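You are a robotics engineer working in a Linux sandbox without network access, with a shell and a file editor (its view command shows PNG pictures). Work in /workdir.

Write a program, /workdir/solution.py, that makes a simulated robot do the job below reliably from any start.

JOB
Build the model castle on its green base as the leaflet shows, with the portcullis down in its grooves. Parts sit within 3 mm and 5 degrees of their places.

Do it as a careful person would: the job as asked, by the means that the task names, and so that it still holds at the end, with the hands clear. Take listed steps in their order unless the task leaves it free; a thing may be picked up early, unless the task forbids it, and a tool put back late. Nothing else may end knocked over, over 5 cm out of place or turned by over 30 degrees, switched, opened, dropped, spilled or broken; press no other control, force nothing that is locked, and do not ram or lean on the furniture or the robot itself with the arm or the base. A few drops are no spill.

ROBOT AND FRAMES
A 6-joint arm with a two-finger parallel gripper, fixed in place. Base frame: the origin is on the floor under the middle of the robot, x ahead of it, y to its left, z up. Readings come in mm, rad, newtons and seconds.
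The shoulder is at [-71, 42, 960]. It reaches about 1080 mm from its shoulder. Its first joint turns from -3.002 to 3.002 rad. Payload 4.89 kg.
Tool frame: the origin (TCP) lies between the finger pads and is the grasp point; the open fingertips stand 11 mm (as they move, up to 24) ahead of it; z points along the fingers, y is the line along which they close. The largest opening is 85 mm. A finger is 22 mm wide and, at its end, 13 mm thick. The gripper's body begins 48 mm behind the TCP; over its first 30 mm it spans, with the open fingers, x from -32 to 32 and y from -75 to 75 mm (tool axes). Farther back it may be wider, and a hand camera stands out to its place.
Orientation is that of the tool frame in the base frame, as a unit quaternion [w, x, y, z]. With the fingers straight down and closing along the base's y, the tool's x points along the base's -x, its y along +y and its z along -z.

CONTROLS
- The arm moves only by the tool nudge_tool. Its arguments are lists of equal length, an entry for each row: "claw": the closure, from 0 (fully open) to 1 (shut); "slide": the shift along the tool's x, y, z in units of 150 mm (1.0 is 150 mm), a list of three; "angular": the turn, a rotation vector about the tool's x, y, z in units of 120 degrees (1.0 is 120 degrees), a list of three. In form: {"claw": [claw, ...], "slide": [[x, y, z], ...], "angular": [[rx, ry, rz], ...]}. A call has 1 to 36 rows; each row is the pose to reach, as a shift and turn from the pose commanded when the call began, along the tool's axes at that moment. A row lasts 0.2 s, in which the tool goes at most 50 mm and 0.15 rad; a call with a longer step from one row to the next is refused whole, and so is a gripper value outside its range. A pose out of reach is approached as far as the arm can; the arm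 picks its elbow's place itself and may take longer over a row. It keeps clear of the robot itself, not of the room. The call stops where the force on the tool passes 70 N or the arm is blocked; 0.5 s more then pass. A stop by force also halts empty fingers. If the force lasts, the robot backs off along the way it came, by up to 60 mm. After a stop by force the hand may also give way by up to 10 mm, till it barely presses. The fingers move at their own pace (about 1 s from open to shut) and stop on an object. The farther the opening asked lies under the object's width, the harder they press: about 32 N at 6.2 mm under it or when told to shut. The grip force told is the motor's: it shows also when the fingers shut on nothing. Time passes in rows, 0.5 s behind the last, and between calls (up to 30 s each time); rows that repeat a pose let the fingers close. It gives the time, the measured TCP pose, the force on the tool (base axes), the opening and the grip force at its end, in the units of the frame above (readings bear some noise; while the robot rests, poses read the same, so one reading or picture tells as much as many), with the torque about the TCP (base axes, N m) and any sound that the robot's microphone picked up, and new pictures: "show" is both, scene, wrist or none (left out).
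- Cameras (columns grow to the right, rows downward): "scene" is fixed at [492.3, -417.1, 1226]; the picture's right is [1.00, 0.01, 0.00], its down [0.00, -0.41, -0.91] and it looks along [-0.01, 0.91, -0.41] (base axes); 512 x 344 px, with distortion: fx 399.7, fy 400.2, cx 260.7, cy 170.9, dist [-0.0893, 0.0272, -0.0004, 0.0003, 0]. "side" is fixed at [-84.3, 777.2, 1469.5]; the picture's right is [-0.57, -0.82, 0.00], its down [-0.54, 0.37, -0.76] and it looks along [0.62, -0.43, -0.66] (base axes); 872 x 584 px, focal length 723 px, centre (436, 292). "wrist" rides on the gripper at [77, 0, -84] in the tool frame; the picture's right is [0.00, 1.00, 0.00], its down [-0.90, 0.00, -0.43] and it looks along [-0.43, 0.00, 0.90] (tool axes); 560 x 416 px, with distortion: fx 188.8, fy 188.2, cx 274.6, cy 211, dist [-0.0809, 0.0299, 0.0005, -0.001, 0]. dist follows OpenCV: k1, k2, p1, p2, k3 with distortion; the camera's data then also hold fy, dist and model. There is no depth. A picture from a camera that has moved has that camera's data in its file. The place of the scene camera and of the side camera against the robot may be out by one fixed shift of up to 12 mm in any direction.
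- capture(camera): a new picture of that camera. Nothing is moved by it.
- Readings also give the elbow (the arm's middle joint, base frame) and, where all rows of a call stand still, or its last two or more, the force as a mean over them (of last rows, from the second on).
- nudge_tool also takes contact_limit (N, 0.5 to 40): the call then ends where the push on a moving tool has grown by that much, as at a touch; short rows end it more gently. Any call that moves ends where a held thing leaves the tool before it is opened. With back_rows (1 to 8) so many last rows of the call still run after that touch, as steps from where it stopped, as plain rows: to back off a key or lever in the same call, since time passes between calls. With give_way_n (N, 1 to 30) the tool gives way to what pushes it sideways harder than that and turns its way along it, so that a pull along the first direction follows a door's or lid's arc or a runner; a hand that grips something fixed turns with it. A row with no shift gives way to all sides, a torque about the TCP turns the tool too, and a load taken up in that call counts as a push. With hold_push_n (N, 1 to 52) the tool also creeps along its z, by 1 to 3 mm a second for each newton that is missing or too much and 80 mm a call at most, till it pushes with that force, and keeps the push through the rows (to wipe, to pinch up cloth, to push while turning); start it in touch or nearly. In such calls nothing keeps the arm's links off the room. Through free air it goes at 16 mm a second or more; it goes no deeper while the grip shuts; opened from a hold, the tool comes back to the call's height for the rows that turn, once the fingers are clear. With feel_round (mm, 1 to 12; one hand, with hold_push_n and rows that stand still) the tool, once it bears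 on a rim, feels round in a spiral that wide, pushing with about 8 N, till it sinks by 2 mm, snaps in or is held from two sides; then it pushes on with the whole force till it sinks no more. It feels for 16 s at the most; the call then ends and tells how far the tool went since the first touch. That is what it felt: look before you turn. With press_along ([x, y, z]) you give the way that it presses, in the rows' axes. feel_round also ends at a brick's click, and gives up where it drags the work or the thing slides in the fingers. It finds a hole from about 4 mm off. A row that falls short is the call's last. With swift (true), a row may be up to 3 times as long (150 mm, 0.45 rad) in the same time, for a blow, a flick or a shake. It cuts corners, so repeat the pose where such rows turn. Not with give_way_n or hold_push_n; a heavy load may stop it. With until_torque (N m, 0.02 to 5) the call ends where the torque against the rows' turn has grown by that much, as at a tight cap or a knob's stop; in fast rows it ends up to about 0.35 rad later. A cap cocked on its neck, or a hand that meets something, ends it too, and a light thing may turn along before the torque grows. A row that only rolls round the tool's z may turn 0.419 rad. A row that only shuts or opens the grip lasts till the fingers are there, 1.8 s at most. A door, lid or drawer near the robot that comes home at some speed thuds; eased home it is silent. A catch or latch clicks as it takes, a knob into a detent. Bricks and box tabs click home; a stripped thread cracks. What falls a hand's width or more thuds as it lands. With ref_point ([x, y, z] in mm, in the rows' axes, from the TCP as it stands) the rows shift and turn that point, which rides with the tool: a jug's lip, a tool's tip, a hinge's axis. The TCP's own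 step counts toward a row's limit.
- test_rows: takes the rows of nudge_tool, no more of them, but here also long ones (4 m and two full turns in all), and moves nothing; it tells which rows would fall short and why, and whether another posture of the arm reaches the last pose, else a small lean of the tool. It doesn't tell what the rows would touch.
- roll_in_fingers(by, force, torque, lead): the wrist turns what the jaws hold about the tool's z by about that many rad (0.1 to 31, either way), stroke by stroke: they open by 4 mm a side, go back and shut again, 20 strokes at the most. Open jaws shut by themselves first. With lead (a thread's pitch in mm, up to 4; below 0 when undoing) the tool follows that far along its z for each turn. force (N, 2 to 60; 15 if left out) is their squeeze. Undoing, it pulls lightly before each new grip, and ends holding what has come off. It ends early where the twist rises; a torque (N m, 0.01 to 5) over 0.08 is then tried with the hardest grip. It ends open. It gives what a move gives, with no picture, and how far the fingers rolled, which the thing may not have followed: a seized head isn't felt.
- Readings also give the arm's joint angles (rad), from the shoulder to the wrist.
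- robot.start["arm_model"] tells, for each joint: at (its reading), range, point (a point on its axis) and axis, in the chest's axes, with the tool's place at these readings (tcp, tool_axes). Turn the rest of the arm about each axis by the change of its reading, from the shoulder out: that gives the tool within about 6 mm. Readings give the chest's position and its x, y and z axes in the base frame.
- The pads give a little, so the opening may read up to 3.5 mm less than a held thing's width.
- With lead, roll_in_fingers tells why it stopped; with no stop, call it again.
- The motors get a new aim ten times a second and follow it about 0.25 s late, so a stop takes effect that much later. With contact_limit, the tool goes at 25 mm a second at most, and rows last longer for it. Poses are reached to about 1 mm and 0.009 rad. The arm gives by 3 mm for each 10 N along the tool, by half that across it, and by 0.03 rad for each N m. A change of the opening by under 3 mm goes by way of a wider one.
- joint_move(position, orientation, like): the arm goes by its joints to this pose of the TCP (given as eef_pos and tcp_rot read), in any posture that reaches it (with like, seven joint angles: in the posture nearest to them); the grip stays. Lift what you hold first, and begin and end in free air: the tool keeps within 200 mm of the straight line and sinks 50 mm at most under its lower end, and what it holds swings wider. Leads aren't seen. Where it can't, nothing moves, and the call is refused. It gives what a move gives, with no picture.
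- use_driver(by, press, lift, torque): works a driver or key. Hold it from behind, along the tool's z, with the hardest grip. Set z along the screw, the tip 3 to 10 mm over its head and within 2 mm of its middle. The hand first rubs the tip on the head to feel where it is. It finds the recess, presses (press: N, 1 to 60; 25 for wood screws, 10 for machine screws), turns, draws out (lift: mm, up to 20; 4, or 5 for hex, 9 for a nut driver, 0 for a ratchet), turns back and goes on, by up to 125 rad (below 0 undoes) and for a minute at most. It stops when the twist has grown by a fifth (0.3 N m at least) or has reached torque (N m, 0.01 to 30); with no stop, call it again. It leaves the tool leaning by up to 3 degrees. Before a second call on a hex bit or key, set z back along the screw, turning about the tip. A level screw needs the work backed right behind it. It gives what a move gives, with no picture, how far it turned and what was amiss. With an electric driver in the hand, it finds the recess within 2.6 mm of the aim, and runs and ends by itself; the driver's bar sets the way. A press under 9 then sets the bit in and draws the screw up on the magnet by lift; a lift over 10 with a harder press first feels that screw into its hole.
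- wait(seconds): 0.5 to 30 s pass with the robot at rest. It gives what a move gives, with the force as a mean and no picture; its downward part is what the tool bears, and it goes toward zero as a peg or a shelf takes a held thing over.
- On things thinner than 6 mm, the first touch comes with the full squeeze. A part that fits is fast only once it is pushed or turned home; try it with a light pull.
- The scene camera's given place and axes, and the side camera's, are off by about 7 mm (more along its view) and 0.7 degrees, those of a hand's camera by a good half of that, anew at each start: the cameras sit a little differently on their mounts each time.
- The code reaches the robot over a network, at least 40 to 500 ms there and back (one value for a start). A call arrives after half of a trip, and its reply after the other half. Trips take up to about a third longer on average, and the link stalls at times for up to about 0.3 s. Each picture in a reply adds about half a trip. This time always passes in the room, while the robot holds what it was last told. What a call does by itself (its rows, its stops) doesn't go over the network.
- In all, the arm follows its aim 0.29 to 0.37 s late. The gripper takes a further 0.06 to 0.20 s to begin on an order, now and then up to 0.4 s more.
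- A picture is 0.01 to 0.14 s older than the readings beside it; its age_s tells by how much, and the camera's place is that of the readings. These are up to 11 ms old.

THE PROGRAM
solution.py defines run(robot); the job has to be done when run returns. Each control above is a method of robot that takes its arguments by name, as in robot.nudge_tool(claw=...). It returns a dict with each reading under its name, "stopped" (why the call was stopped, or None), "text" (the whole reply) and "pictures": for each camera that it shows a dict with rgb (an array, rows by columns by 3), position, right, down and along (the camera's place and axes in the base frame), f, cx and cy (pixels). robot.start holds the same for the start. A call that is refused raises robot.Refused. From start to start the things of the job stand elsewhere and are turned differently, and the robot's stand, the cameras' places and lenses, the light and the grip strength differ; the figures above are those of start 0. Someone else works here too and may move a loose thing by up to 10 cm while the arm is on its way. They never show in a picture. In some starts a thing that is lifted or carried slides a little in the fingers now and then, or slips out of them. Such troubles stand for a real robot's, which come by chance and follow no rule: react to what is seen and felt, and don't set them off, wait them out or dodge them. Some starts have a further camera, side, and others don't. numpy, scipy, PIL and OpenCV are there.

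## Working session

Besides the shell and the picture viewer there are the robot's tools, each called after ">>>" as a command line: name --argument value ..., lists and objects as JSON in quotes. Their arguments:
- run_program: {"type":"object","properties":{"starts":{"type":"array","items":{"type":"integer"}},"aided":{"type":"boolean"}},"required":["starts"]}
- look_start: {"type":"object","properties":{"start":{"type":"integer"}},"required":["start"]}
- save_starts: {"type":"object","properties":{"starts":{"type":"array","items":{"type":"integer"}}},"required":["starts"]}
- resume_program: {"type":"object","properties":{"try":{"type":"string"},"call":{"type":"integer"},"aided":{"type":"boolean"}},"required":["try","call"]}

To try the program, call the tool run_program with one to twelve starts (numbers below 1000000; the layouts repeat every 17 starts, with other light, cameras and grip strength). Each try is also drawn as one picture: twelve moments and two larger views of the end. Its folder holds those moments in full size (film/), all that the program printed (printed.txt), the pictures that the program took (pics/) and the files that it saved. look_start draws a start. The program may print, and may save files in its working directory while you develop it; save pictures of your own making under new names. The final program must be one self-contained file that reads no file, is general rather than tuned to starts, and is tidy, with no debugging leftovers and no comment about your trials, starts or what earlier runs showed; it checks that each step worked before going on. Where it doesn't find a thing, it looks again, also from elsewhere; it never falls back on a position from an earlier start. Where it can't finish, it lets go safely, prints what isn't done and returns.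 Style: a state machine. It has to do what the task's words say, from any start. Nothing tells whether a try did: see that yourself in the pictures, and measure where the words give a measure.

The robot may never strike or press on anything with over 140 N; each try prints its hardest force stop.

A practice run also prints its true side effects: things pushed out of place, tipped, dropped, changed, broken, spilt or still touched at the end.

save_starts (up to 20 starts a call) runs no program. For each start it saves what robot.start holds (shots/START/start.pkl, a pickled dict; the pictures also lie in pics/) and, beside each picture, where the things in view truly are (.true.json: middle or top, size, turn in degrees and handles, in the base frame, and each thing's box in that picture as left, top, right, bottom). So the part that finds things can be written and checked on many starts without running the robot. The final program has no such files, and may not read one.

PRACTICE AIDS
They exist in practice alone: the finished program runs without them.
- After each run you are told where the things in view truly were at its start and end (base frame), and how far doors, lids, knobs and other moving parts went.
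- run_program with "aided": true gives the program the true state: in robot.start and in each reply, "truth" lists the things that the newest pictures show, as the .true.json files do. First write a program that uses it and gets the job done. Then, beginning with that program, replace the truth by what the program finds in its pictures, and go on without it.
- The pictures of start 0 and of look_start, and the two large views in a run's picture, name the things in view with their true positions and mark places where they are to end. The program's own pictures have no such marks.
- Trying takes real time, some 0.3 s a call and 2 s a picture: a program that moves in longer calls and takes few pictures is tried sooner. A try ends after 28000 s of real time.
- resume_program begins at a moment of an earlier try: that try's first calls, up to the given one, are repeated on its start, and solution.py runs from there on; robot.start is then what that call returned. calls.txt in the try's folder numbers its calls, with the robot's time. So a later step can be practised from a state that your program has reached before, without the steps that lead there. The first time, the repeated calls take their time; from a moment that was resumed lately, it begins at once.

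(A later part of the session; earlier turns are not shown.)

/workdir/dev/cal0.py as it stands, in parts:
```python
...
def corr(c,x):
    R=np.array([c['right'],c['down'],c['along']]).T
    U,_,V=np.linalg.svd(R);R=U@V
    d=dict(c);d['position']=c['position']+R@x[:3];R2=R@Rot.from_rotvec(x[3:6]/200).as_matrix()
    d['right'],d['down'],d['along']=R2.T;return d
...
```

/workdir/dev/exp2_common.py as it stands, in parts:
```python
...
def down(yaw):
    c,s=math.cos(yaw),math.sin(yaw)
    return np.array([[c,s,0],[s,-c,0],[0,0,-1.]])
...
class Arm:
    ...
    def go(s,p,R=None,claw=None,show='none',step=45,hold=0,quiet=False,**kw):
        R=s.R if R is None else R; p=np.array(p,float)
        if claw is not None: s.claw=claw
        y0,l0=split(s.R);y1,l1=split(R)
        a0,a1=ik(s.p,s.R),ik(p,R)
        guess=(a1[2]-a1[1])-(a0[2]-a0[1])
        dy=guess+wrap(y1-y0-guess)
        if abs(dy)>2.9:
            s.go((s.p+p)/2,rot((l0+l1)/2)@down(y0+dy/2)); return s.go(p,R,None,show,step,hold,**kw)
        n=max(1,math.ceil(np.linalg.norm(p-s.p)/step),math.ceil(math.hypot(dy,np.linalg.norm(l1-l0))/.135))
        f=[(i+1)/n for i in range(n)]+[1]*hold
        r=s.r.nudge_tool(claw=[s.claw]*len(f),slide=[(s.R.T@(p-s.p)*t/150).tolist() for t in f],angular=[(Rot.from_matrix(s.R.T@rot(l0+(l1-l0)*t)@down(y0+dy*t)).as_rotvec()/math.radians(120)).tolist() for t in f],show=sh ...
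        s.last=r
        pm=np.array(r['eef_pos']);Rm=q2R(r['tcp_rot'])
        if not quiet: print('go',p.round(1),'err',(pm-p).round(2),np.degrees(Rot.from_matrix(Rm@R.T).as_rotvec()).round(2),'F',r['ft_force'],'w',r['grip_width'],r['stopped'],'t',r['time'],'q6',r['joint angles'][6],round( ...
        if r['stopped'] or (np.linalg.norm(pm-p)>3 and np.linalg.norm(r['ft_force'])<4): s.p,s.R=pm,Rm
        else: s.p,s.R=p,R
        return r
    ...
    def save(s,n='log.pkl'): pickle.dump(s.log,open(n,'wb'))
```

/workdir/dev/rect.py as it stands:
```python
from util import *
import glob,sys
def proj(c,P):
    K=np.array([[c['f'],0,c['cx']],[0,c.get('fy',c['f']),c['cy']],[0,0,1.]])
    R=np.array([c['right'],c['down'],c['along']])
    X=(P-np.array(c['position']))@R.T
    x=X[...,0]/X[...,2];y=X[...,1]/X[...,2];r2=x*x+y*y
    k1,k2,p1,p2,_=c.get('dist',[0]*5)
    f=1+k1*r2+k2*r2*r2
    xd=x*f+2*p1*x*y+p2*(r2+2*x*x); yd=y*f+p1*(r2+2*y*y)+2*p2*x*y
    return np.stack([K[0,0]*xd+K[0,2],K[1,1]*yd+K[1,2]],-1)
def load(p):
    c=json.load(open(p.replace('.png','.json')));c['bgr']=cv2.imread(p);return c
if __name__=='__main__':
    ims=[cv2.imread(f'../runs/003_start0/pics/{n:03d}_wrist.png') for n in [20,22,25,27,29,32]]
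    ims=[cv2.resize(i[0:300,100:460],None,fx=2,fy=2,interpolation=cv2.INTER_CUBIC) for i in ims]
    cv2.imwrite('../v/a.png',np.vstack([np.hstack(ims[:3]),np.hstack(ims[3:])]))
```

```bash
cd /workdir; ls runs; head -12 runs/006*/printed.txt
```

```text
002_start1
003_start0
004_start0
005_start0
006_start0
006_start2
006_start6
==> runs/006_start0/printed.txt <==
(448.1929280325207, 1.259311275833446, 1.259311275833446) [1.258, -0.099, 0.0, 1.983, 1.885, 1.571, 1.258]
go [ 484.  357. 1020.] err [-0.4 -0.1 -1.2] [ 0.21  0.09 -0.33] F [-0.3, -1.0, 0.9] w 85.1 None t 3.1 q6 -0.326 -0.328 532
go [505.2 378.2 865. ] err [-0.81  0.29 -0.4 ] [0.17 0.19 0.18] F [-0.4, 0.8, 0.3] w 85.1 None t 5.0 q6 -0.316 -0.311 491
go [484. 357. 850.] err [-0.4 -0.1 -0.6] [0.28 0.   0.07] F [0.1, -0.1, -0.8] w 85.1 None t 6.6 q6 -0.182 -0.177 451
go [484. 357. 850.] err [ 0.1 -0.1 -0.2] [-0.13 -0.14 -0.23] F [0.0, -0.4, -1.1] w 85.1 None t 8.9 q6 -0.51 -0.513 474
go [484.  385.3 850. ] err [-0.4  -0.38  0.2 ] [ 0.    0.   -0.05] F [0.2, 0.7, -0.5] w 85.1 None t 11.8 q6 -1.332 -1.33 476
go [455.7 357.  865. ] err [-0.22 -0.5  -0.6 ] [-0.24 -0.08 -0.06] F [0.0, -0.1, -0.2] w 85.1 None t 14.4 q6 -2.398 -2.399 441
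go [469.9 342.9 850. ] err [ 0.34  0.14 -0.1 ] [-0.07 -0.11  0.04] F [0.0, -0.4, -0.3] w 85.1 None t 16.5 q6 -2.939 -2.937 357
go [674.9 194.4 870. ] err [-0.72 -0.37 -0.4 ] [-0.02  0.26  0.08] F [-0.1, 0.3, 0.0] w 85.1 None t 19.3 q6 -2.262 -2.258 552
go [611.3 258.  870. ] err [ 0.12  0.19 -0.5 ] [-0.06  0.15  0.23] F [-0.1, 0.8, -0.5] w 85.1 None t 21.0 q6 -2.143 -2.139 517
go [547.6 321.6 870. ] err [ 0.36  0.76 -0.2 ] [-0.06  0.15  0.23] F [0.3, -0.1, -0.7] w 85.1 None t 22.6 q6 -2.007 -2.003 493
go [484.  385.3 870. ] err [ 0.3   0.62 -0.7 ] [-0.06  0.15  0.23] F [-0.7, 0.9, 0.4] w 85.1 None t 24.2 q6 -1.857 -1.853 482

==> runs/006_start2/printed.txt <==
(530.4483024491533, 0.7325261428513071, 0.7345261421846407) [0.733, 0.077, 0.0, 1.731, 1.808, 1.571, 0.731]
go [ 514.  302. 1020.] err [ 1.  -1.8  2. ] [ 0.17  0.2  -0.2 ] F [-0.2, 0.9, -0.2] w 85.2 None t 2.2 q6 -0.466 -0.463 524
go [534.8 323.6 865. ] err [ 1.16 -0.88  4.1 ] [-0.04  0.11 -0.2 ] F [-0.3, 0.0, -0.2] w 85.2 None t 4.0 q6 -0.44 -0.439 482
go [514. 302. 850.] err [-0.9  0.3 -3.4] [0.03 0.09 0.07] F [1.2, 0.2, 0.9] w 85.2 None t 5.6 q6 -0.326 -0.324 429
go [514. 302. 850.] err [-1.   1.1 -0.1] [-0.01 -0.47  0.07] F [-0.3, -0.3, -0.1] w 85.2 None t 7.8 q6 -0.642 -0.643 478
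go [513.5 330.3 850. ] err [-0.31 -0.38 -0.2 ] [0.  0.  0.1] F [-0.3, -0.1, 0.1] w 85.2 None t 10.7 q6 -1.464 -1.46 464
go [485.7 301.5 865. ] err [-0.32 -0.71 -0.4 ] [-0.01 -0.11 -0.01] F [-0.6, -1.0, -0.5] w 85.2 None t 13.3 q6 -2.541 -2.539 430
go [500.1 287.6 850. ] err [-0.41  1.59  0.5 ] [ 0.04  0.63 -1.51] F [0.7, 0.5, 1.0] w 85.2 None t 15.3 q6 -3.061 -3.093 343
go [707.7 142.7 870. ] err [-3.93 -2.92 -3.1 ] [-0.04  0.51 -1.54] F [0.1, -0.3, -0.5] w 85.2 None t 18.1 q6 -2.337 -2.359 570
go [643.  205.2 870. ] err [-3.09  2.66 -0.5 ] [-0.04 -0.11 -0.16] F [-0.1, 0.3, -0.4] w 85.2 None t 19.5 q6 -2.244 -2.253 526
go [578.2 267.8 870. ] err [ 2.05 -1.86  1.9 ] [-0.04 -0.11  0.31] F [-0.1, 0.2, 0.8] w 85.2 None t 20.9 q6 -2.136 -2.127 492
go [513.5 330.3 870. ] err [-1.81 -2.48  1.7 ] [ 0.07  0.47 -0.16] F [-1.2, 0.5, 0.4] w 85.2 None t 22.5 q6 -1.986 -1.984 470

==> runs/006_start6/printed.txt <==
(554.2238890193247, 0.7387775699493612, 0.7407775692826949) [0.74, 0.25, 0.0, 1.653, 1.902, 1.571, 0.738]
go [ 430.  388. 1020.] err [-0.1  0.4  0.6] [ 0.31  0.15 -0.18] F [0.4, -0.9, 0.1] w 85.3 None t 2.3 q6 -0.332 -0.332 517
go [448.9 411.3 865. ] err [-1.08  1.19 -0.4 ] [-0.1  -0.05 -0.18] F [-0.3, -0.2, 0.4] w 85.3 None t 4.1 q6 -0.309 -0.314 474
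go [430. 388. 850.] err [0.5 0.4 0.7] [-0.05 -0.05 -0.22] F [-0.7, 0.3, -0.1] w 85.3 None t 5.7 q6 -0.173 -0.175 433
go [430. 388. 850.] err [0.4 0.4 0.4] [-0.14 -0.07 -0.1 ] F [-0.6, 0.9, -0.8] w 85.3 None t 7.8 q6 -0.52 -0.522 456
go [427.  416.1 850. ] err [-0.44 -0.63  0.9 ] [-0.06 -0.09 -0.06] F [-0.2, 0.6, 0.0] w 85.3 None t 10.6 q6 -1.332 -1.332 458
go [401.9 385.  865. ] err [-0.37 -0.14 -0.8 ] [-0.02 -0.23 -0.29] F [-0.5, 0.5, 0.8] w 85.3 None t 13.1 q6 -2.396 -2.402 424
go [417.4 372.5 850. ] err [ 0.09 -0.56  1.2 ] [ 0.15 -0.01  0.09] F [0.1, -0.5, -0.4] w 85.3 None t 15.2 q6 -2.944 -2.941 339
go [636.9 246.2 870. ] err [1.13 1.39 1.3 ] [-0.11  0.04 -0.01] F [1.2, 0.9, 0.7] w 85.3 None t 18.0 q6 -2.271 -2.272 535
go [566.9 302.9 870. ] err [ 0.27 -0.75 -0.7 ] [-0.18 -0.18  0.1 ] F [0.5, 0.8, 0.3] w 85.3 None t 19.6 q6 -2.152 -2.15 499
go [497.  359.5 870. ] err [-0.59 -0.89  0.6 ] [-0.18 -0.18  0.1 ] F [-0.3, -0.9, -0.3] w 85.3 None t 21.1 q6 -2.012 -2.01 475
go [427.  416.1 870. ] err [-0.64  0.67  0.  ] [-0.18 -0.18  0.1 ] F [1.0, 0.0, 0.0] w 85.3 None t 22.5 q6 -1.855 -1.856 464
```

```bash
cd /workdir; sed -i 's/np.linalg.norm(pm-p)>3 and/np.linalg.norm(pm-p)>9 and/' dev/exp2_common.py; cat dev/exp2_common.py > solution.py; cat >> solution.py <<'E'
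def run(robot):
    import sys
    sys.stdout=open('out.txt','w')
    a=Arm(robot)
    R=down(math.radians(225))
    P=np.array([480,330,900.])
    a.go(P,R,hold=1)
    rng=np.random.default_rng(0)
    def rep(n):
        for i in range(n):
            r=robot.wait(seconds=.5); print('   wait',(np.array(r['eef_pos'])-a.p).round(2),r['time'],r['chest position'])
    for k in range(3):
        a.go(P+[60,-60,0],hold=0); rep(3)
        a.go(P,hold=3); rep(1)
    for k in range(4):
        T=P+rng.uniform(-50,50,3)
        r=a.go(T,hold=1,step=20)
        for i in range(3):
            r=a.go(a.p+T-r['eef_pos'],hold=0,quiet=True); print('   corr',(np.array(r['eef_pos'])-T).round(2),(a.p-T).round(2))
    print('steps x')
    for k in range(8): r=a.go(a.p+[.3,0,0])
    print('steps z')
    for k in range(8): r=a.go(a.p+[0,0,-4])
    print('claw')
    for c in [.2,.4,.6,.8,.9,1,.8,.6,.4,.2,0]: r=a.go(a.p,claw=c,hold=2)
    sys.stdout.flush()
E
```

```text
(no output)
```

>>> run_program --starts '[2]'

```text
start 2: the program ran to its end; ended at 77 s after 62 calls; force stops 0; side effects: none; picture: runs/007_start2/film.png
truly, at the start (base frame, mm): castle base middle [514.0, 302.0, 752.0], turned -44.0 degrees; tall tower drum middle [451.0, 638.0, 768.0], turned 44.0 degrees; tall tower drum middle [591.0, 582.0, 768.0], turned -123.0 degrees; tall tower drum middle [799.0, 382.0, 768.0], turned -91.0 degrees; tall tower drum middle [847.0, 288.0, 768.0], turned 31.0 degrees; short tower drum middle [357.0, 380.0, 757.0], turned -142.0 degrees; red cone roof middle [505.0, 593.0, 761.0], turned 141.0 degrees; round battlement middle [278.0, 453.0, 749.0], turned -167.0 degrees; short castle wall middle [339.0, 522.0, 761.0], turned -129.0 degrees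; gate pier middle [543.0, 694.0, 767.0], turned -170.0 degrees; short tower drum middle [639.0, 421.0, 757.0], turned 70.0 degrees; red cone roof middle [792.0, 225.0, 761.0], turned -121.0 degrees; round battlement middle [629.0, 168.0, 749.0], turned 84.0 degrees; short castle wall middle [654.0, 93.0, 761.0], turned 56.0 degrees; gate pier middle [961.0, 400.0, 767.0], turned 50.0 degrees; long castle wall middle [731.0, 476.0, 761.0], turned 129.0 degrees
truly, at the end (base frame, mm): castle base middle [514.0, 302.0, 752.0], turned -44.0 degrees; tall tower drum middle [451.0, 638.0, 768.0], turned 44.0 degrees; tall tower drum middle [591.0, 582.0, 768.0], turned -123.0 degrees; tall tower drum middle [799.0, 382.0, 768.0], turned -91.0 degrees; tall tower drum middle [847.0, 288.0, 768.0], turned 31.0 degrees; short tower drum middle [357.0, 380.0, 757.0], turned -142.0 degrees; red cone roof middle [505.0, 593.0, 761.0], turned 141.0 degrees; round battlement middle [278.0, 453.0, 749.0], turned -167.0 degrees; short castle wall middle [339.0, 522.0, 761.0], turned -129.0 degrees; gate pier middle [543.0, 694.0, 767.0], turned -170.0 degrees; short tower drum middle [639.0, 421.0, 757.0], turned 70.0 degrees; red cone roof middle [792.0, 225.0, 761.0], turned -121.0 degrees; round battlement middle [629.0, 168.0, 749.0], turned 84.0 degrees; short castle wall middle [654.0, 93.0, 761.0], turned 56.0 degrees; gate pier middle [961.0, 400.0, 767.0], turned 50.0 degrees; long castle wall middle [731.0, 476.0, 761.0], turned 129.0 degrees
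```

```bash
cd /workdir; cut -c1-125 runs/007*/out.txt | sed 's/F \[.*\] w/w/'
```

```text
go [480. 330. 900.] err [ 1.  -1.8  2.1] [0.   0.   0.03] w 85.2 None t 2.2 q6 -0.379 -0.372 455
go [540. 270. 900.] err [ 3.5 -3.8  4.1] [0.11 0.04 0.03] w 85.2 None t 3.4 q6 -0.529 -0.517 471
   wait [ 3.6 -3.7  4.2] 4.4 [-0.1, 0.1, 959.8]
   wait [ 3.6 -3.7  4.2] 5.5 [-0.1, 0.1, 959.8]
   wait [ 3.5 -3.7  4.2] 6.6 [-0.1, 0.1, 959.8]
go [480. 330. 900.] err [ 2.3 -2.6  2.3] [-0.11 -0.04  0.03] w 85.2 None t 8.4 q6 -0.38 -0.372 455
   wait [ 2.4 -2.7  2.3] 9.4 [-0.1, 0.1, 959.8]
go [540. 270. 900.] err [ 1.2 -2.1  1.2] [0.11 0.04 0.03] w 85.2 None t 10.6 q6 -0.525 -0.517 471
   wait [ 1.  -2.   1.3] 11.7 [-0.1, 0.1, 959.8]
   wait [ 1.  -2.   1.3] 12.8 [-0.1, 0.1, 959.8]
   wait [ 1.  -2.   1.3] 13.9 [-0.1, 0.1, 959.8]
go [480. 330. 900.] err [-1.  -1.  -0.7] [-0.11 -0.04  0.03] w 85.2 None t 15.6 q6 -0.375 -0.372 455
   wait [-0.9 -1.  -0.8] 16.7 [-0.1, 0.1, 959.8]
go [540. 270. 900.] err [-1.1 -1.6 -1.5] [0.11 0.04 0.03] w 85.2 None t 17.9 q6 -0.522 -0.517 471
   wait [-1.3 -1.4 -1.2] 18.9 [-0.1, 0.1, 959.8]
   wait [-1.4 -1.4 -1.3] 20.0 [-0.1, 0.1, 959.8]
   wait [-1.3 -1.4 -1.2] 21.1 [-0.1, 0.1, 959.8]
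go [480. 330. 900.] err [-1.1 -0.3  1.2] [-0.11 -0.04  0.03] w 85.2 None t 22.9 q6 -0.374 -0.372 455
   wait [-1.  -0.3  1.2] 23.9 [-0.1, 0.1, 959.8]
go [493.7 307.  854.1] err [-0.9   1.22 -1.8 ] [-0.11 -0.04  0.03] w 85.2 None t 25.5 q6 -0.422 -0.423 43
   corr [0.3  0.02 1.3 ] [ 0.9  -1.22  1.8 ]
   corr [ 0.5   0.02 -0.4 ] [ 0.59 -1.24  0.49]
   corr [ 0.2  -1.08  0.5 ] [ 0.09 -1.26  0.89]
go [431.7 361.3 941.3] err [-1.15 -2.03  2.12] [ 0.04 -0.11  0.03] w 85.2 None t 30.5 q6 -0.278 -0.274 45
   corr [ 1.15  0.77 -0.78] [ 1.15  2.03 -2.12]
   corr [0.25 0.67 0.42] [ 0.01  1.25 -1.35]
   corr [-0.25 -0.23 -0.48] [-0.24  0.58 -1.77]
go [490.7 352.9 904.4] err [-1.26  1.35 -0.86] [-0.11 -0.04  0.03] w 85.2 None t 35.2 q6 -0.34 -0.341 478
   corr [ 0.34 -1.15  0.14] [ 1.26 -1.35  0.86]
   corr [0.54 0.55 0.54] [ 0.93 -0.2   0.72]
   corr [ 0.44 -0.35 -0.86] [ 0.39 -0.75  0.19]
go [523.5 361.6 850.3] err [-0.41 -0.49 -0.57] [-0.11 -0.04  0.03] w 85.2 None t 39.8 q6 -0.354 -0.352 491
   corr [-0.41  0.61  0.43] [0.41 0.49 0.57]
   corr [0.79 0.11 0.33] [ 0.81 -0.13  0.15]
   corr [0.69 0.11 0.33] [ 0.02 -0.24 -0.18]
steps x
go [523.8 361.3 850.1] err [0.37 0.36 0.6 ] [-0.11 -0.04  0.03] w 85.2 None t 43.6 q6 -0.354 -0.352 491
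go [524.1 361.3 850.1] err [0.17 0.36 0.5 ] [-0.11 -0.04  0.03] w 85.2 None t 44.6 q6 -0.354 -0.352 491
go [524.4 361.3 850.1] err [-0.23  0.36  0.6 ] [-0.11 -0.04  0.03] w 85.2 None t 45.5 q6 -0.354 -0.353 491
go [524.7 361.3 850.1] err [0.57 0.26 0.7 ] [-0.11 -0.04  0.03] w 85.2 None t 46.5 q6 -0.354 -0.353 491
go [525.  361.3 850.1] err [0.17 0.26 0.8 ] [-0.11 -0.04  0.03] w 85.2 None t 47.4 q6 -0.354 -0.353 492
go [525.3 361.3 850.1] err [-0.13  0.26  0.8 ] [-0.11 -0.04  0.03] w 85.2 None t 48.4 q6 -0.354 -0.353 49
go [525.6 361.3 850.1] err [0.57 0.06 0.5 ] [-0.11 -0.04  0.03] w 85.2 None t 49.4 q6 -0.356 -0.354 492
go [525.9 361.3 850.1] err [-0.73  0.46  0.8 ] [ 0.04 -0.11  0.03] w 85.2 None t 50.3 q6 -0.354 -0.354 4
steps z
go [525.9 361.3 846.1] err [-0.93  1.26  0.  ] [-0.11 -0.04  0.03] w 85.2 None t 51.3 q6 -0.353 -0.354 4
go [525.9 361.3 842.1] err [-1.93  1.56  0.1 ] [-0.11 -0.04  0.03] w 85.2 None t 52.2 q6 -0.353 -0.354 49
go [525.9 361.3 838.1] err [-1.93  0.46 -0.6 ] [-0.11 -0.04  0.03] w 85.2 None t 53.2 q6 -0.354 -0.354 48
go [525.9 361.3 834.1] err [-1.93  0.26  0.3 ] [-0.11 -0.04  0.03] w 85.2 None t 54.1 q6 -0.354 -0.354 488
go [525.9 361.3 830.1] err [-1.83  1.16  0.3 ] [-0.11 -0.04  0.03] w 85.2 None t 55.1 q6 -0.353 -0.354 4
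go [525.9 361.3 826.1] err [-1.03  0.36 -0.4 ] [-0.11 -0.04  0.03] w 85.2 None t 56.0 q6 -0.354 -0.354 487
go [525.9 361.3 822.1] err [-1.13  0.46 -0.6 ] [-0.11 -0.04  0.03] w 85.2 None t 57.0 q6 -0.354 -0.354 486
go [525.9 361.3 818.1] err [-0.03  0.16  0.6 ] [-0.11 -0.04  0.03] w 85.2 None t 58.0 q6 -0.356 -0.354 48
claw
go [525.9 361.3 818.1] err [-0.03  0.16  0.6 ] [-0.11 -0.04  0.03] w 68.4 None t 59.7 q6 -0.356 -0.354 485
go [525.9 361.3 818.1] err [-0.03  0.16  0.6 ] [-0.11 -0.04  0.03] w 51.2 None t 61.5 q6 -0.356 -0.354 485
go [525.9 361.3 818.1] err [-0.03  0.16  0.6 ] [-0.11 -0.04  0.03] w 34.3 None t 63.2 q6 -0.356 -0.354 485
go [525.9 361.3 818.1] err [-0.03  0.16  0.6 ] [-0.11 -0.04  0.03] w 17.4 None t 65.0 q6 -0.356 -0.354 485
go [525.9 361.3 818.1] err [-0.03  0.16  0.6 ] [-0.11 -0.04  0.03] w 8.3 None t 66.6 q6 -0.356 -0.354 485
go [525.9 361.3 818.1] err [-0.03  0.16  0.6 ] [-0.11 -0.04  0.03] w 0.0 None t 68.1 q6 -0.356 -0.354 48
go [525.9 361.3 818.1] err [-0.03  0.16  0.6 ] [-0.11 -0.04  0.03] w 16.6 None t 69.9 q6 -0.356 -0.354 4
go [525.9 361.3 818.1] err [-0.03  0.16  0.6 ] [-0.11 -0.04  0.03] w 34.2 None t 71.6 q6 -0.356 -0.354 485
go [525.9 361.3 818.1] err [-0.03  0.16  0.6 ] [-0.11 -0.04  0.03] w 50.9 None t 73.4 q6 -0.356 -0.354 485
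go [525.9 361.3 818.1] err [-0.03  0.16  0.6 ] [-0.11 -0.04  0.03] w 68.2 None t 75.1 q6 -0.356 -0.354 4
go [525.9 361.3 818.1] err [-0.03  0.16  0.6 ] [-0.11 -0.04  0.03] w 84.6 None t 76.9 q6 -0.356 -0.354 485
```

```bash
cd /workdir/dev; cat > cal1.py <<'E'
from cal0 import *
import sys
def calib(V,b):
  sift=cv2.SIFT_create(contrastThreshold=.015)
  a=np.radians(b['yaw']);ex=np.array([np.cos(a),np.sin(a),0]);ey=np.array([-np.sin(a),np.cos(a),0])
  S=2;u,v=np.meshgrid(np.arange(-125,125,1/S),np.arange(100,-100,-1/S))
  x=np.zeros(7);x[6]=756
  for it in range(2):
    F=[]
    for c in V:
      P=np.array([*b['centre'][:2],x[6]])+u[...,None]*ex+v[...,None]*ey
      m=proj(corr(c,x),P).astype(np.float32);im=cv2.remap(c['rgb'],m,None,cv2.INTER_CUBIC)
      k,d=sift.detectAndCompute(cv2.cvtColor(im,cv2.COLOR_RGB2GRAY),((abs(u)<110)&(abs(v)<85)&(m[...,1]<240)&(m[...,1]>3)).astype(np.uint8))
      p=np.array([q.pt for q in k],np.float32);F.append((p,d,cv2.remap(m,p[None]-.25,None,cv2.INTER_LINEAR)[0]))
    pairs=[]
    for i in range(len(V)):
      for j in range(i):
        ms=[a for a,b in cv2.BFMatcher().knnMatch(F[i][1],F[j][1],k=2) if a.distance<.7*b.distance and np.linalg.norm(F[i][0][a.queryIdx]-F[j][0][a.trainIdx])<(40,4)[it]]
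        if len(ms)>20: pairs.append((i,j,F[i][2][[m.queryIdx for m in ms]][::2],F[j][2][[m.trainIdx for m in ms]][::2]))
    def res(x):
      C=[corr(c,x) for c in V]
      return np.concatenate([(onz(C[i],a,x[6])-onz(C[j],b,x[6]))[:,:2].ravel() for i,j,a,b in pairs])
    x=least_squares(res,x,loss='soft_l1',f_scale=.3).x
    print(x.round(2),np.median(abs(res(x))),len(res(x)))
  return x
if __name__=='__main__':
  for s in (0,2,6):
    L=pickle.load(open(f'../runs/006_start{s}/log.pkl','rb'))
    V=[r['pictures']['wrist'] for t,r in L if t=='cal']
    x=calib(V,L[0][1]['truth'][0]);np.save(f'x6_{s}.npy',x)
  L=pickle.load(open('../runs/005_start0/log.pkl','rb'))
  V=[r['pictures']['wrist'] for t,r in L if t=='base'][::2]
  L=pickle.load(open(f'../runs/006_start0/log.pkl','rb'))
  V+=[r['pictures']['wrist'] for t,r in L if t=='cal']
  np.save('x5.npy',calib(V,L[0][1]['truth'][0]))
E
python3 cal1.py
```

```text
[ 1.3500e+00  1.4000e+00 -1.9000e-01  1.2500e+00 -8.1000e-01 -4.0000e-01
  7.5783e+02] 0.12763183517807875 15986
[ 1.3300e+00  1.3800e+00 -1.9000e-01  1.2300e+00 -7.9000e-01 -4.1000e-01
  7.5782e+02] 0.12287750439489287 16238
[ 4.290e+00  1.180e+00 -2.930e+00 -2.380e+00 -4.200e-01 -6.000e-01
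  7.583e+02] 0.15588527054813994 9586
[ 4.3600e+00  1.2100e+00 -2.8900e+00 -2.3500e+00 -5.0000e-01 -5.8000e-01
  7.5834e+02] 0.1564003211576619 9700
[-2.7200e+00  3.6800e+00  3.2900e+00 -5.0000e-01  1.5000e-01 -1.5000e-01
  7.5738e+02] 0.17144216574331494 7206
[-2.6800e+00  3.7400e+00  3.2500e+00 -4.4000e-01  1.1000e-01 -1.3000e-01
  7.5737e+02] 0.17070633265657875 7378
[ 1.6700e+00  1.0800e+00 -4.2000e-01  9.1000e-01 -1.1100e+00 -1.9000e-01
  7.5781e+02] 0.1443013972982783 94968
[ 1.670e+00  1.090e+00 -4.100e-01  9.200e-01 -1.110e+00 -1.900e-01
  7.578e+02] 0.14366587209590875 95814
```

```bash
cd /workdir/dev; cat > meas.py <<'E'
from cal0 import *
import sys
x=np.load('x5.npy')
def plane(tag,o,ex,ey,W,H,S,idx=None,grid=5):
    u,v=np.meshgrid(np.arange(-W,W,1/S),np.arange(H,-H,-1/S))
    P=np.array(o,float)+u[...,None]*ex+v[...,None]*ey
    V=[corr(r['pictures']['wrist'],x) for t,r in L if t==tag]
    if idx is not None: V=[V[i] for i in idx]
    acc=0;n=0
    for c in V:
        m=proj(c,P).astype(np.float32);w=((m[...,1]<245)|(abs(m[...,0]-275)<60))&(m[...,1]>1)
        acc=acc+cv2.remap(c['rgb'][...,::-1].astype(np.float32),m,None,cv2.INTER_CUBIC)*w[...,None];n=n+w[...,None]
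    im=(255*np.clip(acc/np.maximum(n,1)/200,0,1)**.8).astype(np.uint8)
    for k in range(-int(W//grid)*grid,int(W)+1,grid):
        for j in range(-int(H//grid)*grid,int(H)+1,grid):
            cv2.circle(im,(int((k+W)*S),int((H-j)*S)),2 if k%(2*grid)==0 and j%(2*grid)==0 else 1,(255,0,255) if k and j else (255,255,0),-1)
    return im
def ax(d): a=np.radians(d);return np.array([np.cos(a),np.sin(a),0]),np.array([-np.sin(a),np.cos(a),0])
if __name__=='__main__':
    a=plane('base',[484,357,757.8],*ax(-45),120,95,4,grid=10);b=plane('base',[484,357,764.8],*ax(-45),120,95,4,grid=10)
    cv2.imwrite('../v/a.png',np.hstack([a,b]))
    # triangulate the unlisted parts by top-face agreement
    for tag,o,hs in [('keep',(650,522),range(50,76,2)),('roof',(632,409),range(6,24,1)),('lintel',(576,482),range(8,28)),('pier',(510,573),range(42,60)),('swall',(361,564),range(30,46)),('port',(343,478),range(36,60))]:
        out=[]
        V=[corr(r['pictures']['wrist'],x) for t,r in L if t==tag]
        u,v=np.meshgrid(np.arange(-30,30,.5),np.arange(-30,30,.5))
        for h in hs:
            P=np.stack([u+o[0],v+o[1],u*0+740+h],-1)
            I=[cv2.remap(np.log(c['rgb'].mean(2).astype(np.float32)+10),proj(c,P).astype(np.float32),None,cv2.INTER_CUBIC) for c in V]
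            G=np.array([[cv2.Sobel(cv2.GaussianBlur(i,(0,0),1),5,*d) for d in((1,0),(0,1))] for i in I])
            G/=np.sqrt((G**2).sum(1,keepdims=True)+.2**2)
            out.append((h,round(float((G.mean(0)**2).mean()*1000))))
        print(tag,out)
E
python3 meas.py
```

```text
keep [(50, 45), (52, 47), (54, 47), (56, 49), (58, 48), (60, 48), (62, 46), (64, 46), (66, 45), (68, 45), (70, 51), (72, 52), (74, 56)]
roof [(6, 57), (7, 58), (8, 57), (9, 55), (10, 53), (11, 54), (12, 56), (13, 56), (14, 55), (15, 52), (16, 51), (17, 53), (18, 56), (19, 57), (20, 54), (21, 48), (22, 43), (23, 38)]
lintel [(8, 44), (9, 47), (10, 50), (11, 53), (12, 55), (13, 56), (14, 56), (15, 55), (16, 54), (17, 54), (18, 54), (19, 56), (20, 57), (21, 55), (22, 52), (23, 50), (24, 50), (25, 51), (26, 51), (27, 49)]
pier [(42, 42), (43, 42), (44, 42), (45, 41), (46, 42), (47, 48), (48, 53), (49, 52), (50, 46), (51, 44), (52, 49), (53, 55), (54, 57), (55, 51), (56, 45), (57, 41), (58, 39), (59, 39)]
swall [(30, 51), (31, 50), (32, 50), (33, 51), (34, 52), (35, 55), (36, 57), (37, 55), (38, 49), (39, 42), (40, 39), (41, 41), (42, 43), (43, 40), (44, 36), (45, 35)]
port [(36, 48), (37, 47), (38, 46), (39, 46), (40, 47), (41, 48), (42, 47), (43, 46), (44, 47), (45, 47), (46, 47), (47, 47), (48, 45), (49, 42), (50, 40), (51, 43), (52, 43), (53, 41), (54, 38), (55, 37), (56, 37), (57, 38), (58, 39), (59, 38)]
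```

View /workdir/v/a.png

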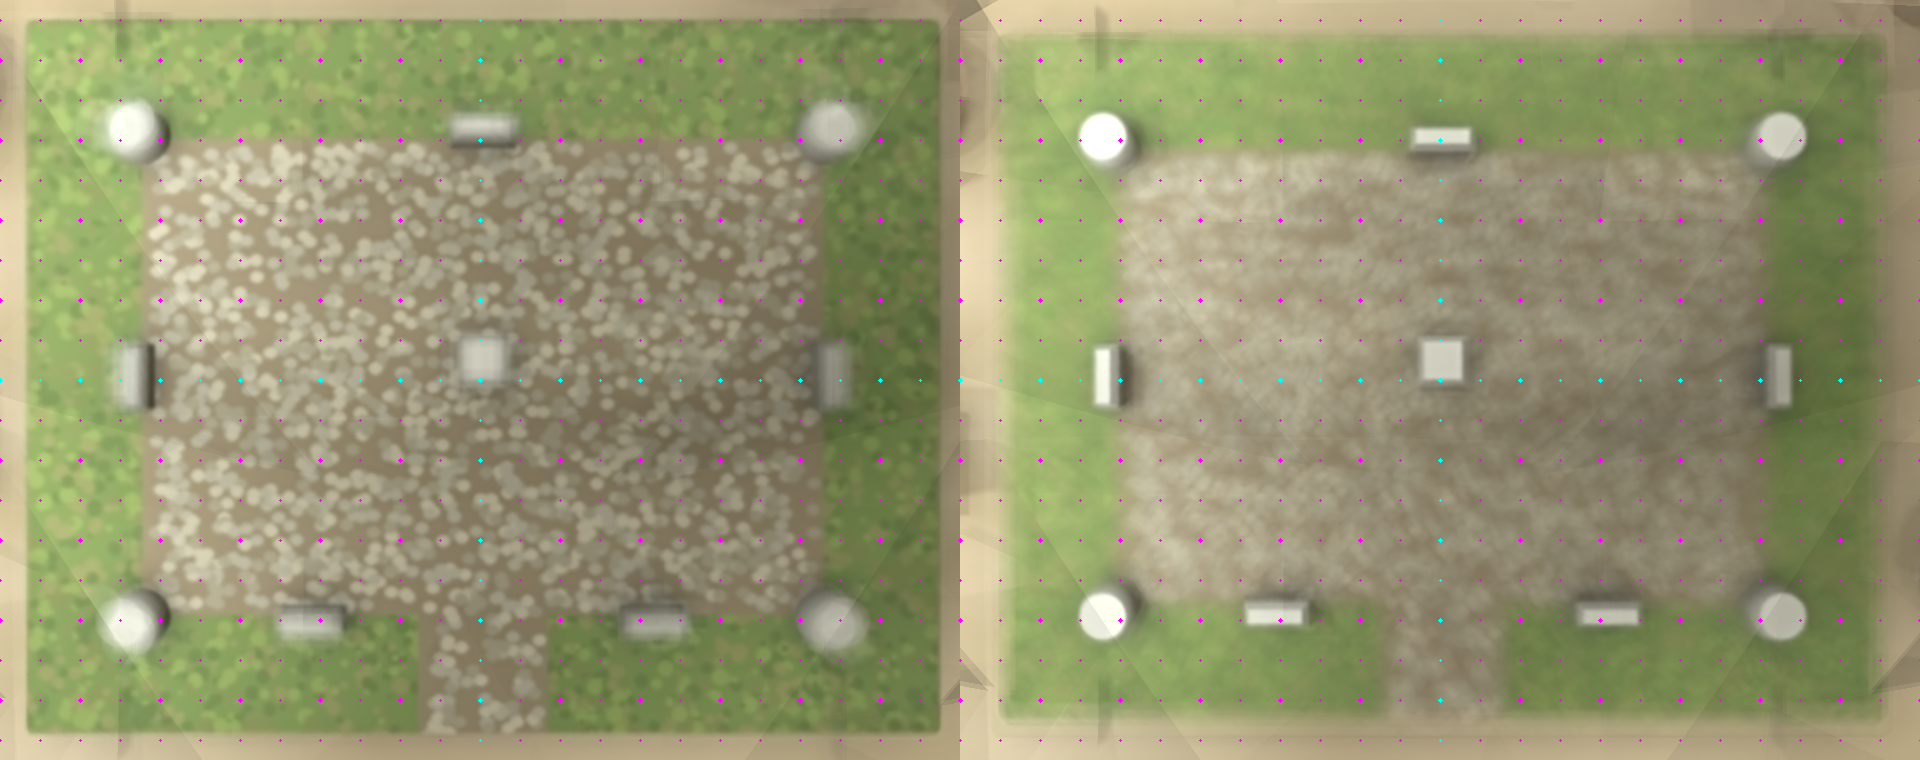

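```bash
cd /workdir/dev; cat > meas2.py <<'E'
from meas import *
def focus(tag,o,hs,r=25):
        out=[]
        V=[corr(r_['pictures']['wrist'],x) for t,r_ in L if t==tag]
        u,v=np.meshgrid(np.arange(-r,r,.5),np.arange(-r,r,.5))
        for h in hs:
            P=np.stack([u+o[0],v+o[1],u*0+740+h],-1)
            I=[cv2.remap(np.log(c['rgb'].mean(2).astype(np.float32)+10),proj(c,P).astype(np.float32),None,cv2.INTER_CUBIC) for c in V]
            G=np.array([[cv2.Sobel(cv2.GaussianBlur(i,(0,0),1),5,*d) for d in((1,0),(0,1))] for i in I])
            G/=np.sqrt((G**2).sum(1,keepdims=True)+.2**2)
            out.append((h,round(float((G.mean(0)**2).mean()*1000))))
        print(tag,out)
focus('keep',(645,522),range(66,90),32)
focus('keep',(645,522),range(66,90),12)
focus('port',(343,478),range(44,66),25)
S=7
r1=[plane('keep',[640,522,740+h],*ax(0),35,35,S) for h in (75,82)]+[plane('roof',[632,409,740+h],*ax(0),35,35,S) for h in (12,19)]
r2=[plane('pier',[510,573,740+h],*ax(31),35,22,S) for h in (48,54)]+[plane('port',[343,478,740+h],*ax(-39),35,22,S) for h in (9,47)]
r3=[plane('swall',[361,564,740+h],*ax(17),46.67,16,S)[:,:653] for h in (36,42)]+[plane('lintel',[576,482,740+20],*ax(-46),46.67,16,S)]
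r4=[plane('lwall',[600,588,740+42],*ax(138),70,14,S),plane('lintel',[576,482,740+14],*ax(-46),70,14,S)]
r5=[plane('batt',[258,478,740+h],*ax(45),28,28,S) for h in (12,19)]+[plane('tall',[748,376,740+h],*ax(0),28,28,S) for h in (50,57)]+[plane('turret',[594,535,740+20],*ax(0),28,28,S)]
rows=[np.hstack(r) for r in (r1,r2,r3,r4,r5)]
cv2.imwrite('../v/a.png',np.vstack([np.pad(r,((0,0),(0,1970-r.shape[1]),(0,0))) for r in rows]))
E
python3 meas2.py
```

```text
keep [(66, 43), (67, 43), (68, 44), (69, 48), (70, 49), (71, 49), (72, 50), (73, 52), (74, 55), (75, 58), (76, 60), (77, 58), (78, 56), (79, 53), (80, 52), (81, 51), (82, 49), (83, 47), (84, 46), (85, 45), (86, 45), (87, 44), (88, 44), (89, 46)]
keep [(66, 42), (67, 46), (68, 51), (69, 63), (70, 67), (71, 58), (72, 55), (73, 53), (74, 50), (75, 55), (76, 58), (77, 57), (78, 53), (79, 50), (80, 50), (81, 51), (82, 52), (83, 52), (84, 51), (85, 48), (86, 47), (87, 46), (88, 47), (89, 50)]
port [(44, 51), (45, 51), (46, 50), (47, 50), (48, 48), (49, 43), (50, 41), (51, 44), (52, 45), (53, 41), (54, 38), (55, 37), (56, 37), (57, 38), (58, 39), (59, 38), (60, 38), (61, 38), (62, 38), (63, 38), (64, 39), (65, 38)]
```

View /workdir/v/a.png

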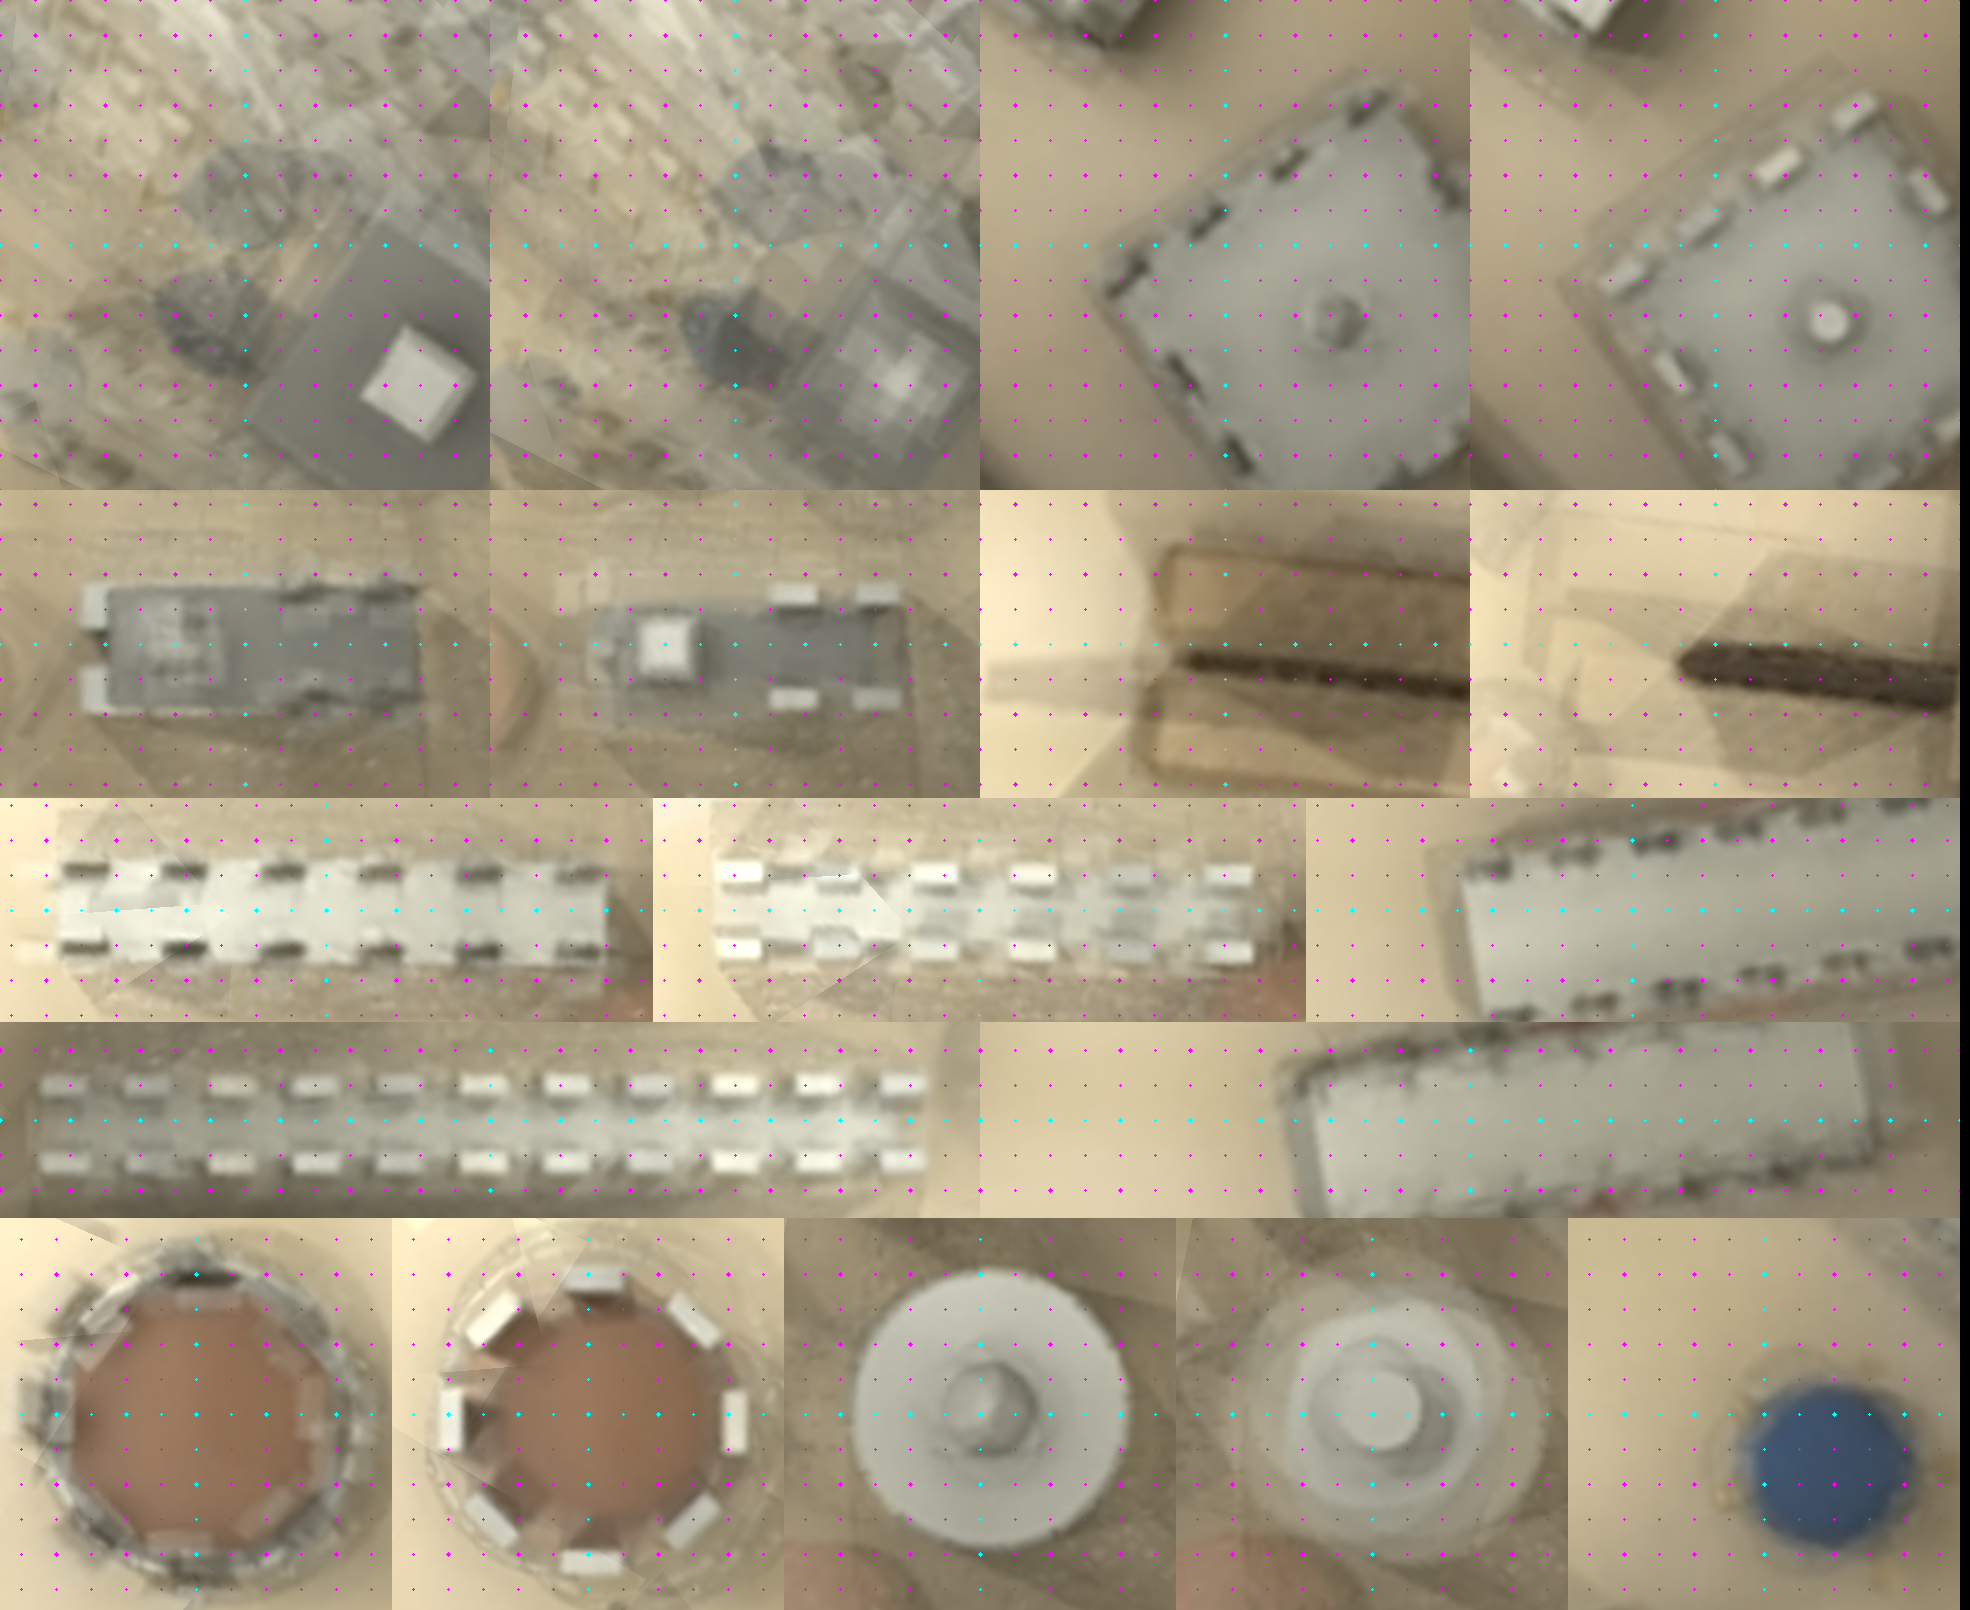

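```bash
cd /workdir/dev; cat > meas3.py <<'E'
from meas import *
S=7
e1,e2=ax(-46);LI=np.array([576,482,0])+15.5*e1-10*e2
e1,e2=ax(-39);PO=np.array([343,478,0])+17*e1-4.5*e2
print(LI,PO)
r1=[plane('keep',[664.7,502.2,740+70],*ax(55),28,28,S)]+[plane('roof',[648.3,398,740+h],*ax(35.5),28,28,S) for h in (0,13,19)]+[plane('turret',[603.5,527.8,740+22],*ax(0),28,28,S)]
r2=[plane('port',PO+[0,0,740+h],*ax(-45),35,20,S) for h in (0,8,12,48)]
r3=[plane('lintel',LI+[0,0,740+h],*ax(-35),46.67,16,S) for h in (0,20,26)]
UPv=np.array([0,0,1.])
def side(tag,o,d,off,W,H,which,sgn=1):
    ex,ey=ax(d);V=[corr(r['pictures']['wrist'],x) for t,r in L if t==tag]
    o=np.array([o[0],o[1],740.+H-5])-ey*off
    s=[(o-c['position'])@ey/np.linalg.norm(o-c['position']) for c in V]
    i=np.argsort(s)[::-1][which]
    return plane(tag,o,ex,UPv,W,H,S,[i])
r4=[side('base',(603.5,527.8),-45,0,20,30,0),side('base',(427,527),-100,0,28,30,1),side('port',PO,-45,2,32,30,0),side('port',PO,135,2,32,30,0),side('base',(565,198),135,0,28,30,0)]
r5=[side('lintel',LI,-35,11,46,20,0),side('roof',(648.3,398),35.5,25,30,20,0),side('pier',(510,573),31,9,30,35,0),side('short',(740,274),0,20,30,25,0)]
rows=[np.hstack([np.pad(i,((0,max(j.shape[0] for j in r)-i.shape[0]),(0,0),(0,0))) for i in r]) for r in (r1,r2,r3,r4,r5)]
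cv2.imwrite('../v/a.png',np.vstack([np.pad(r,((0,0),(0,1970-r.shape[1]),(0,0))) for r in rows]))
E
python3 meas3.py
```

```text
[579.57380674 463.90364939   0.        ] [353.37953959 463.80439653   0.        ]
```

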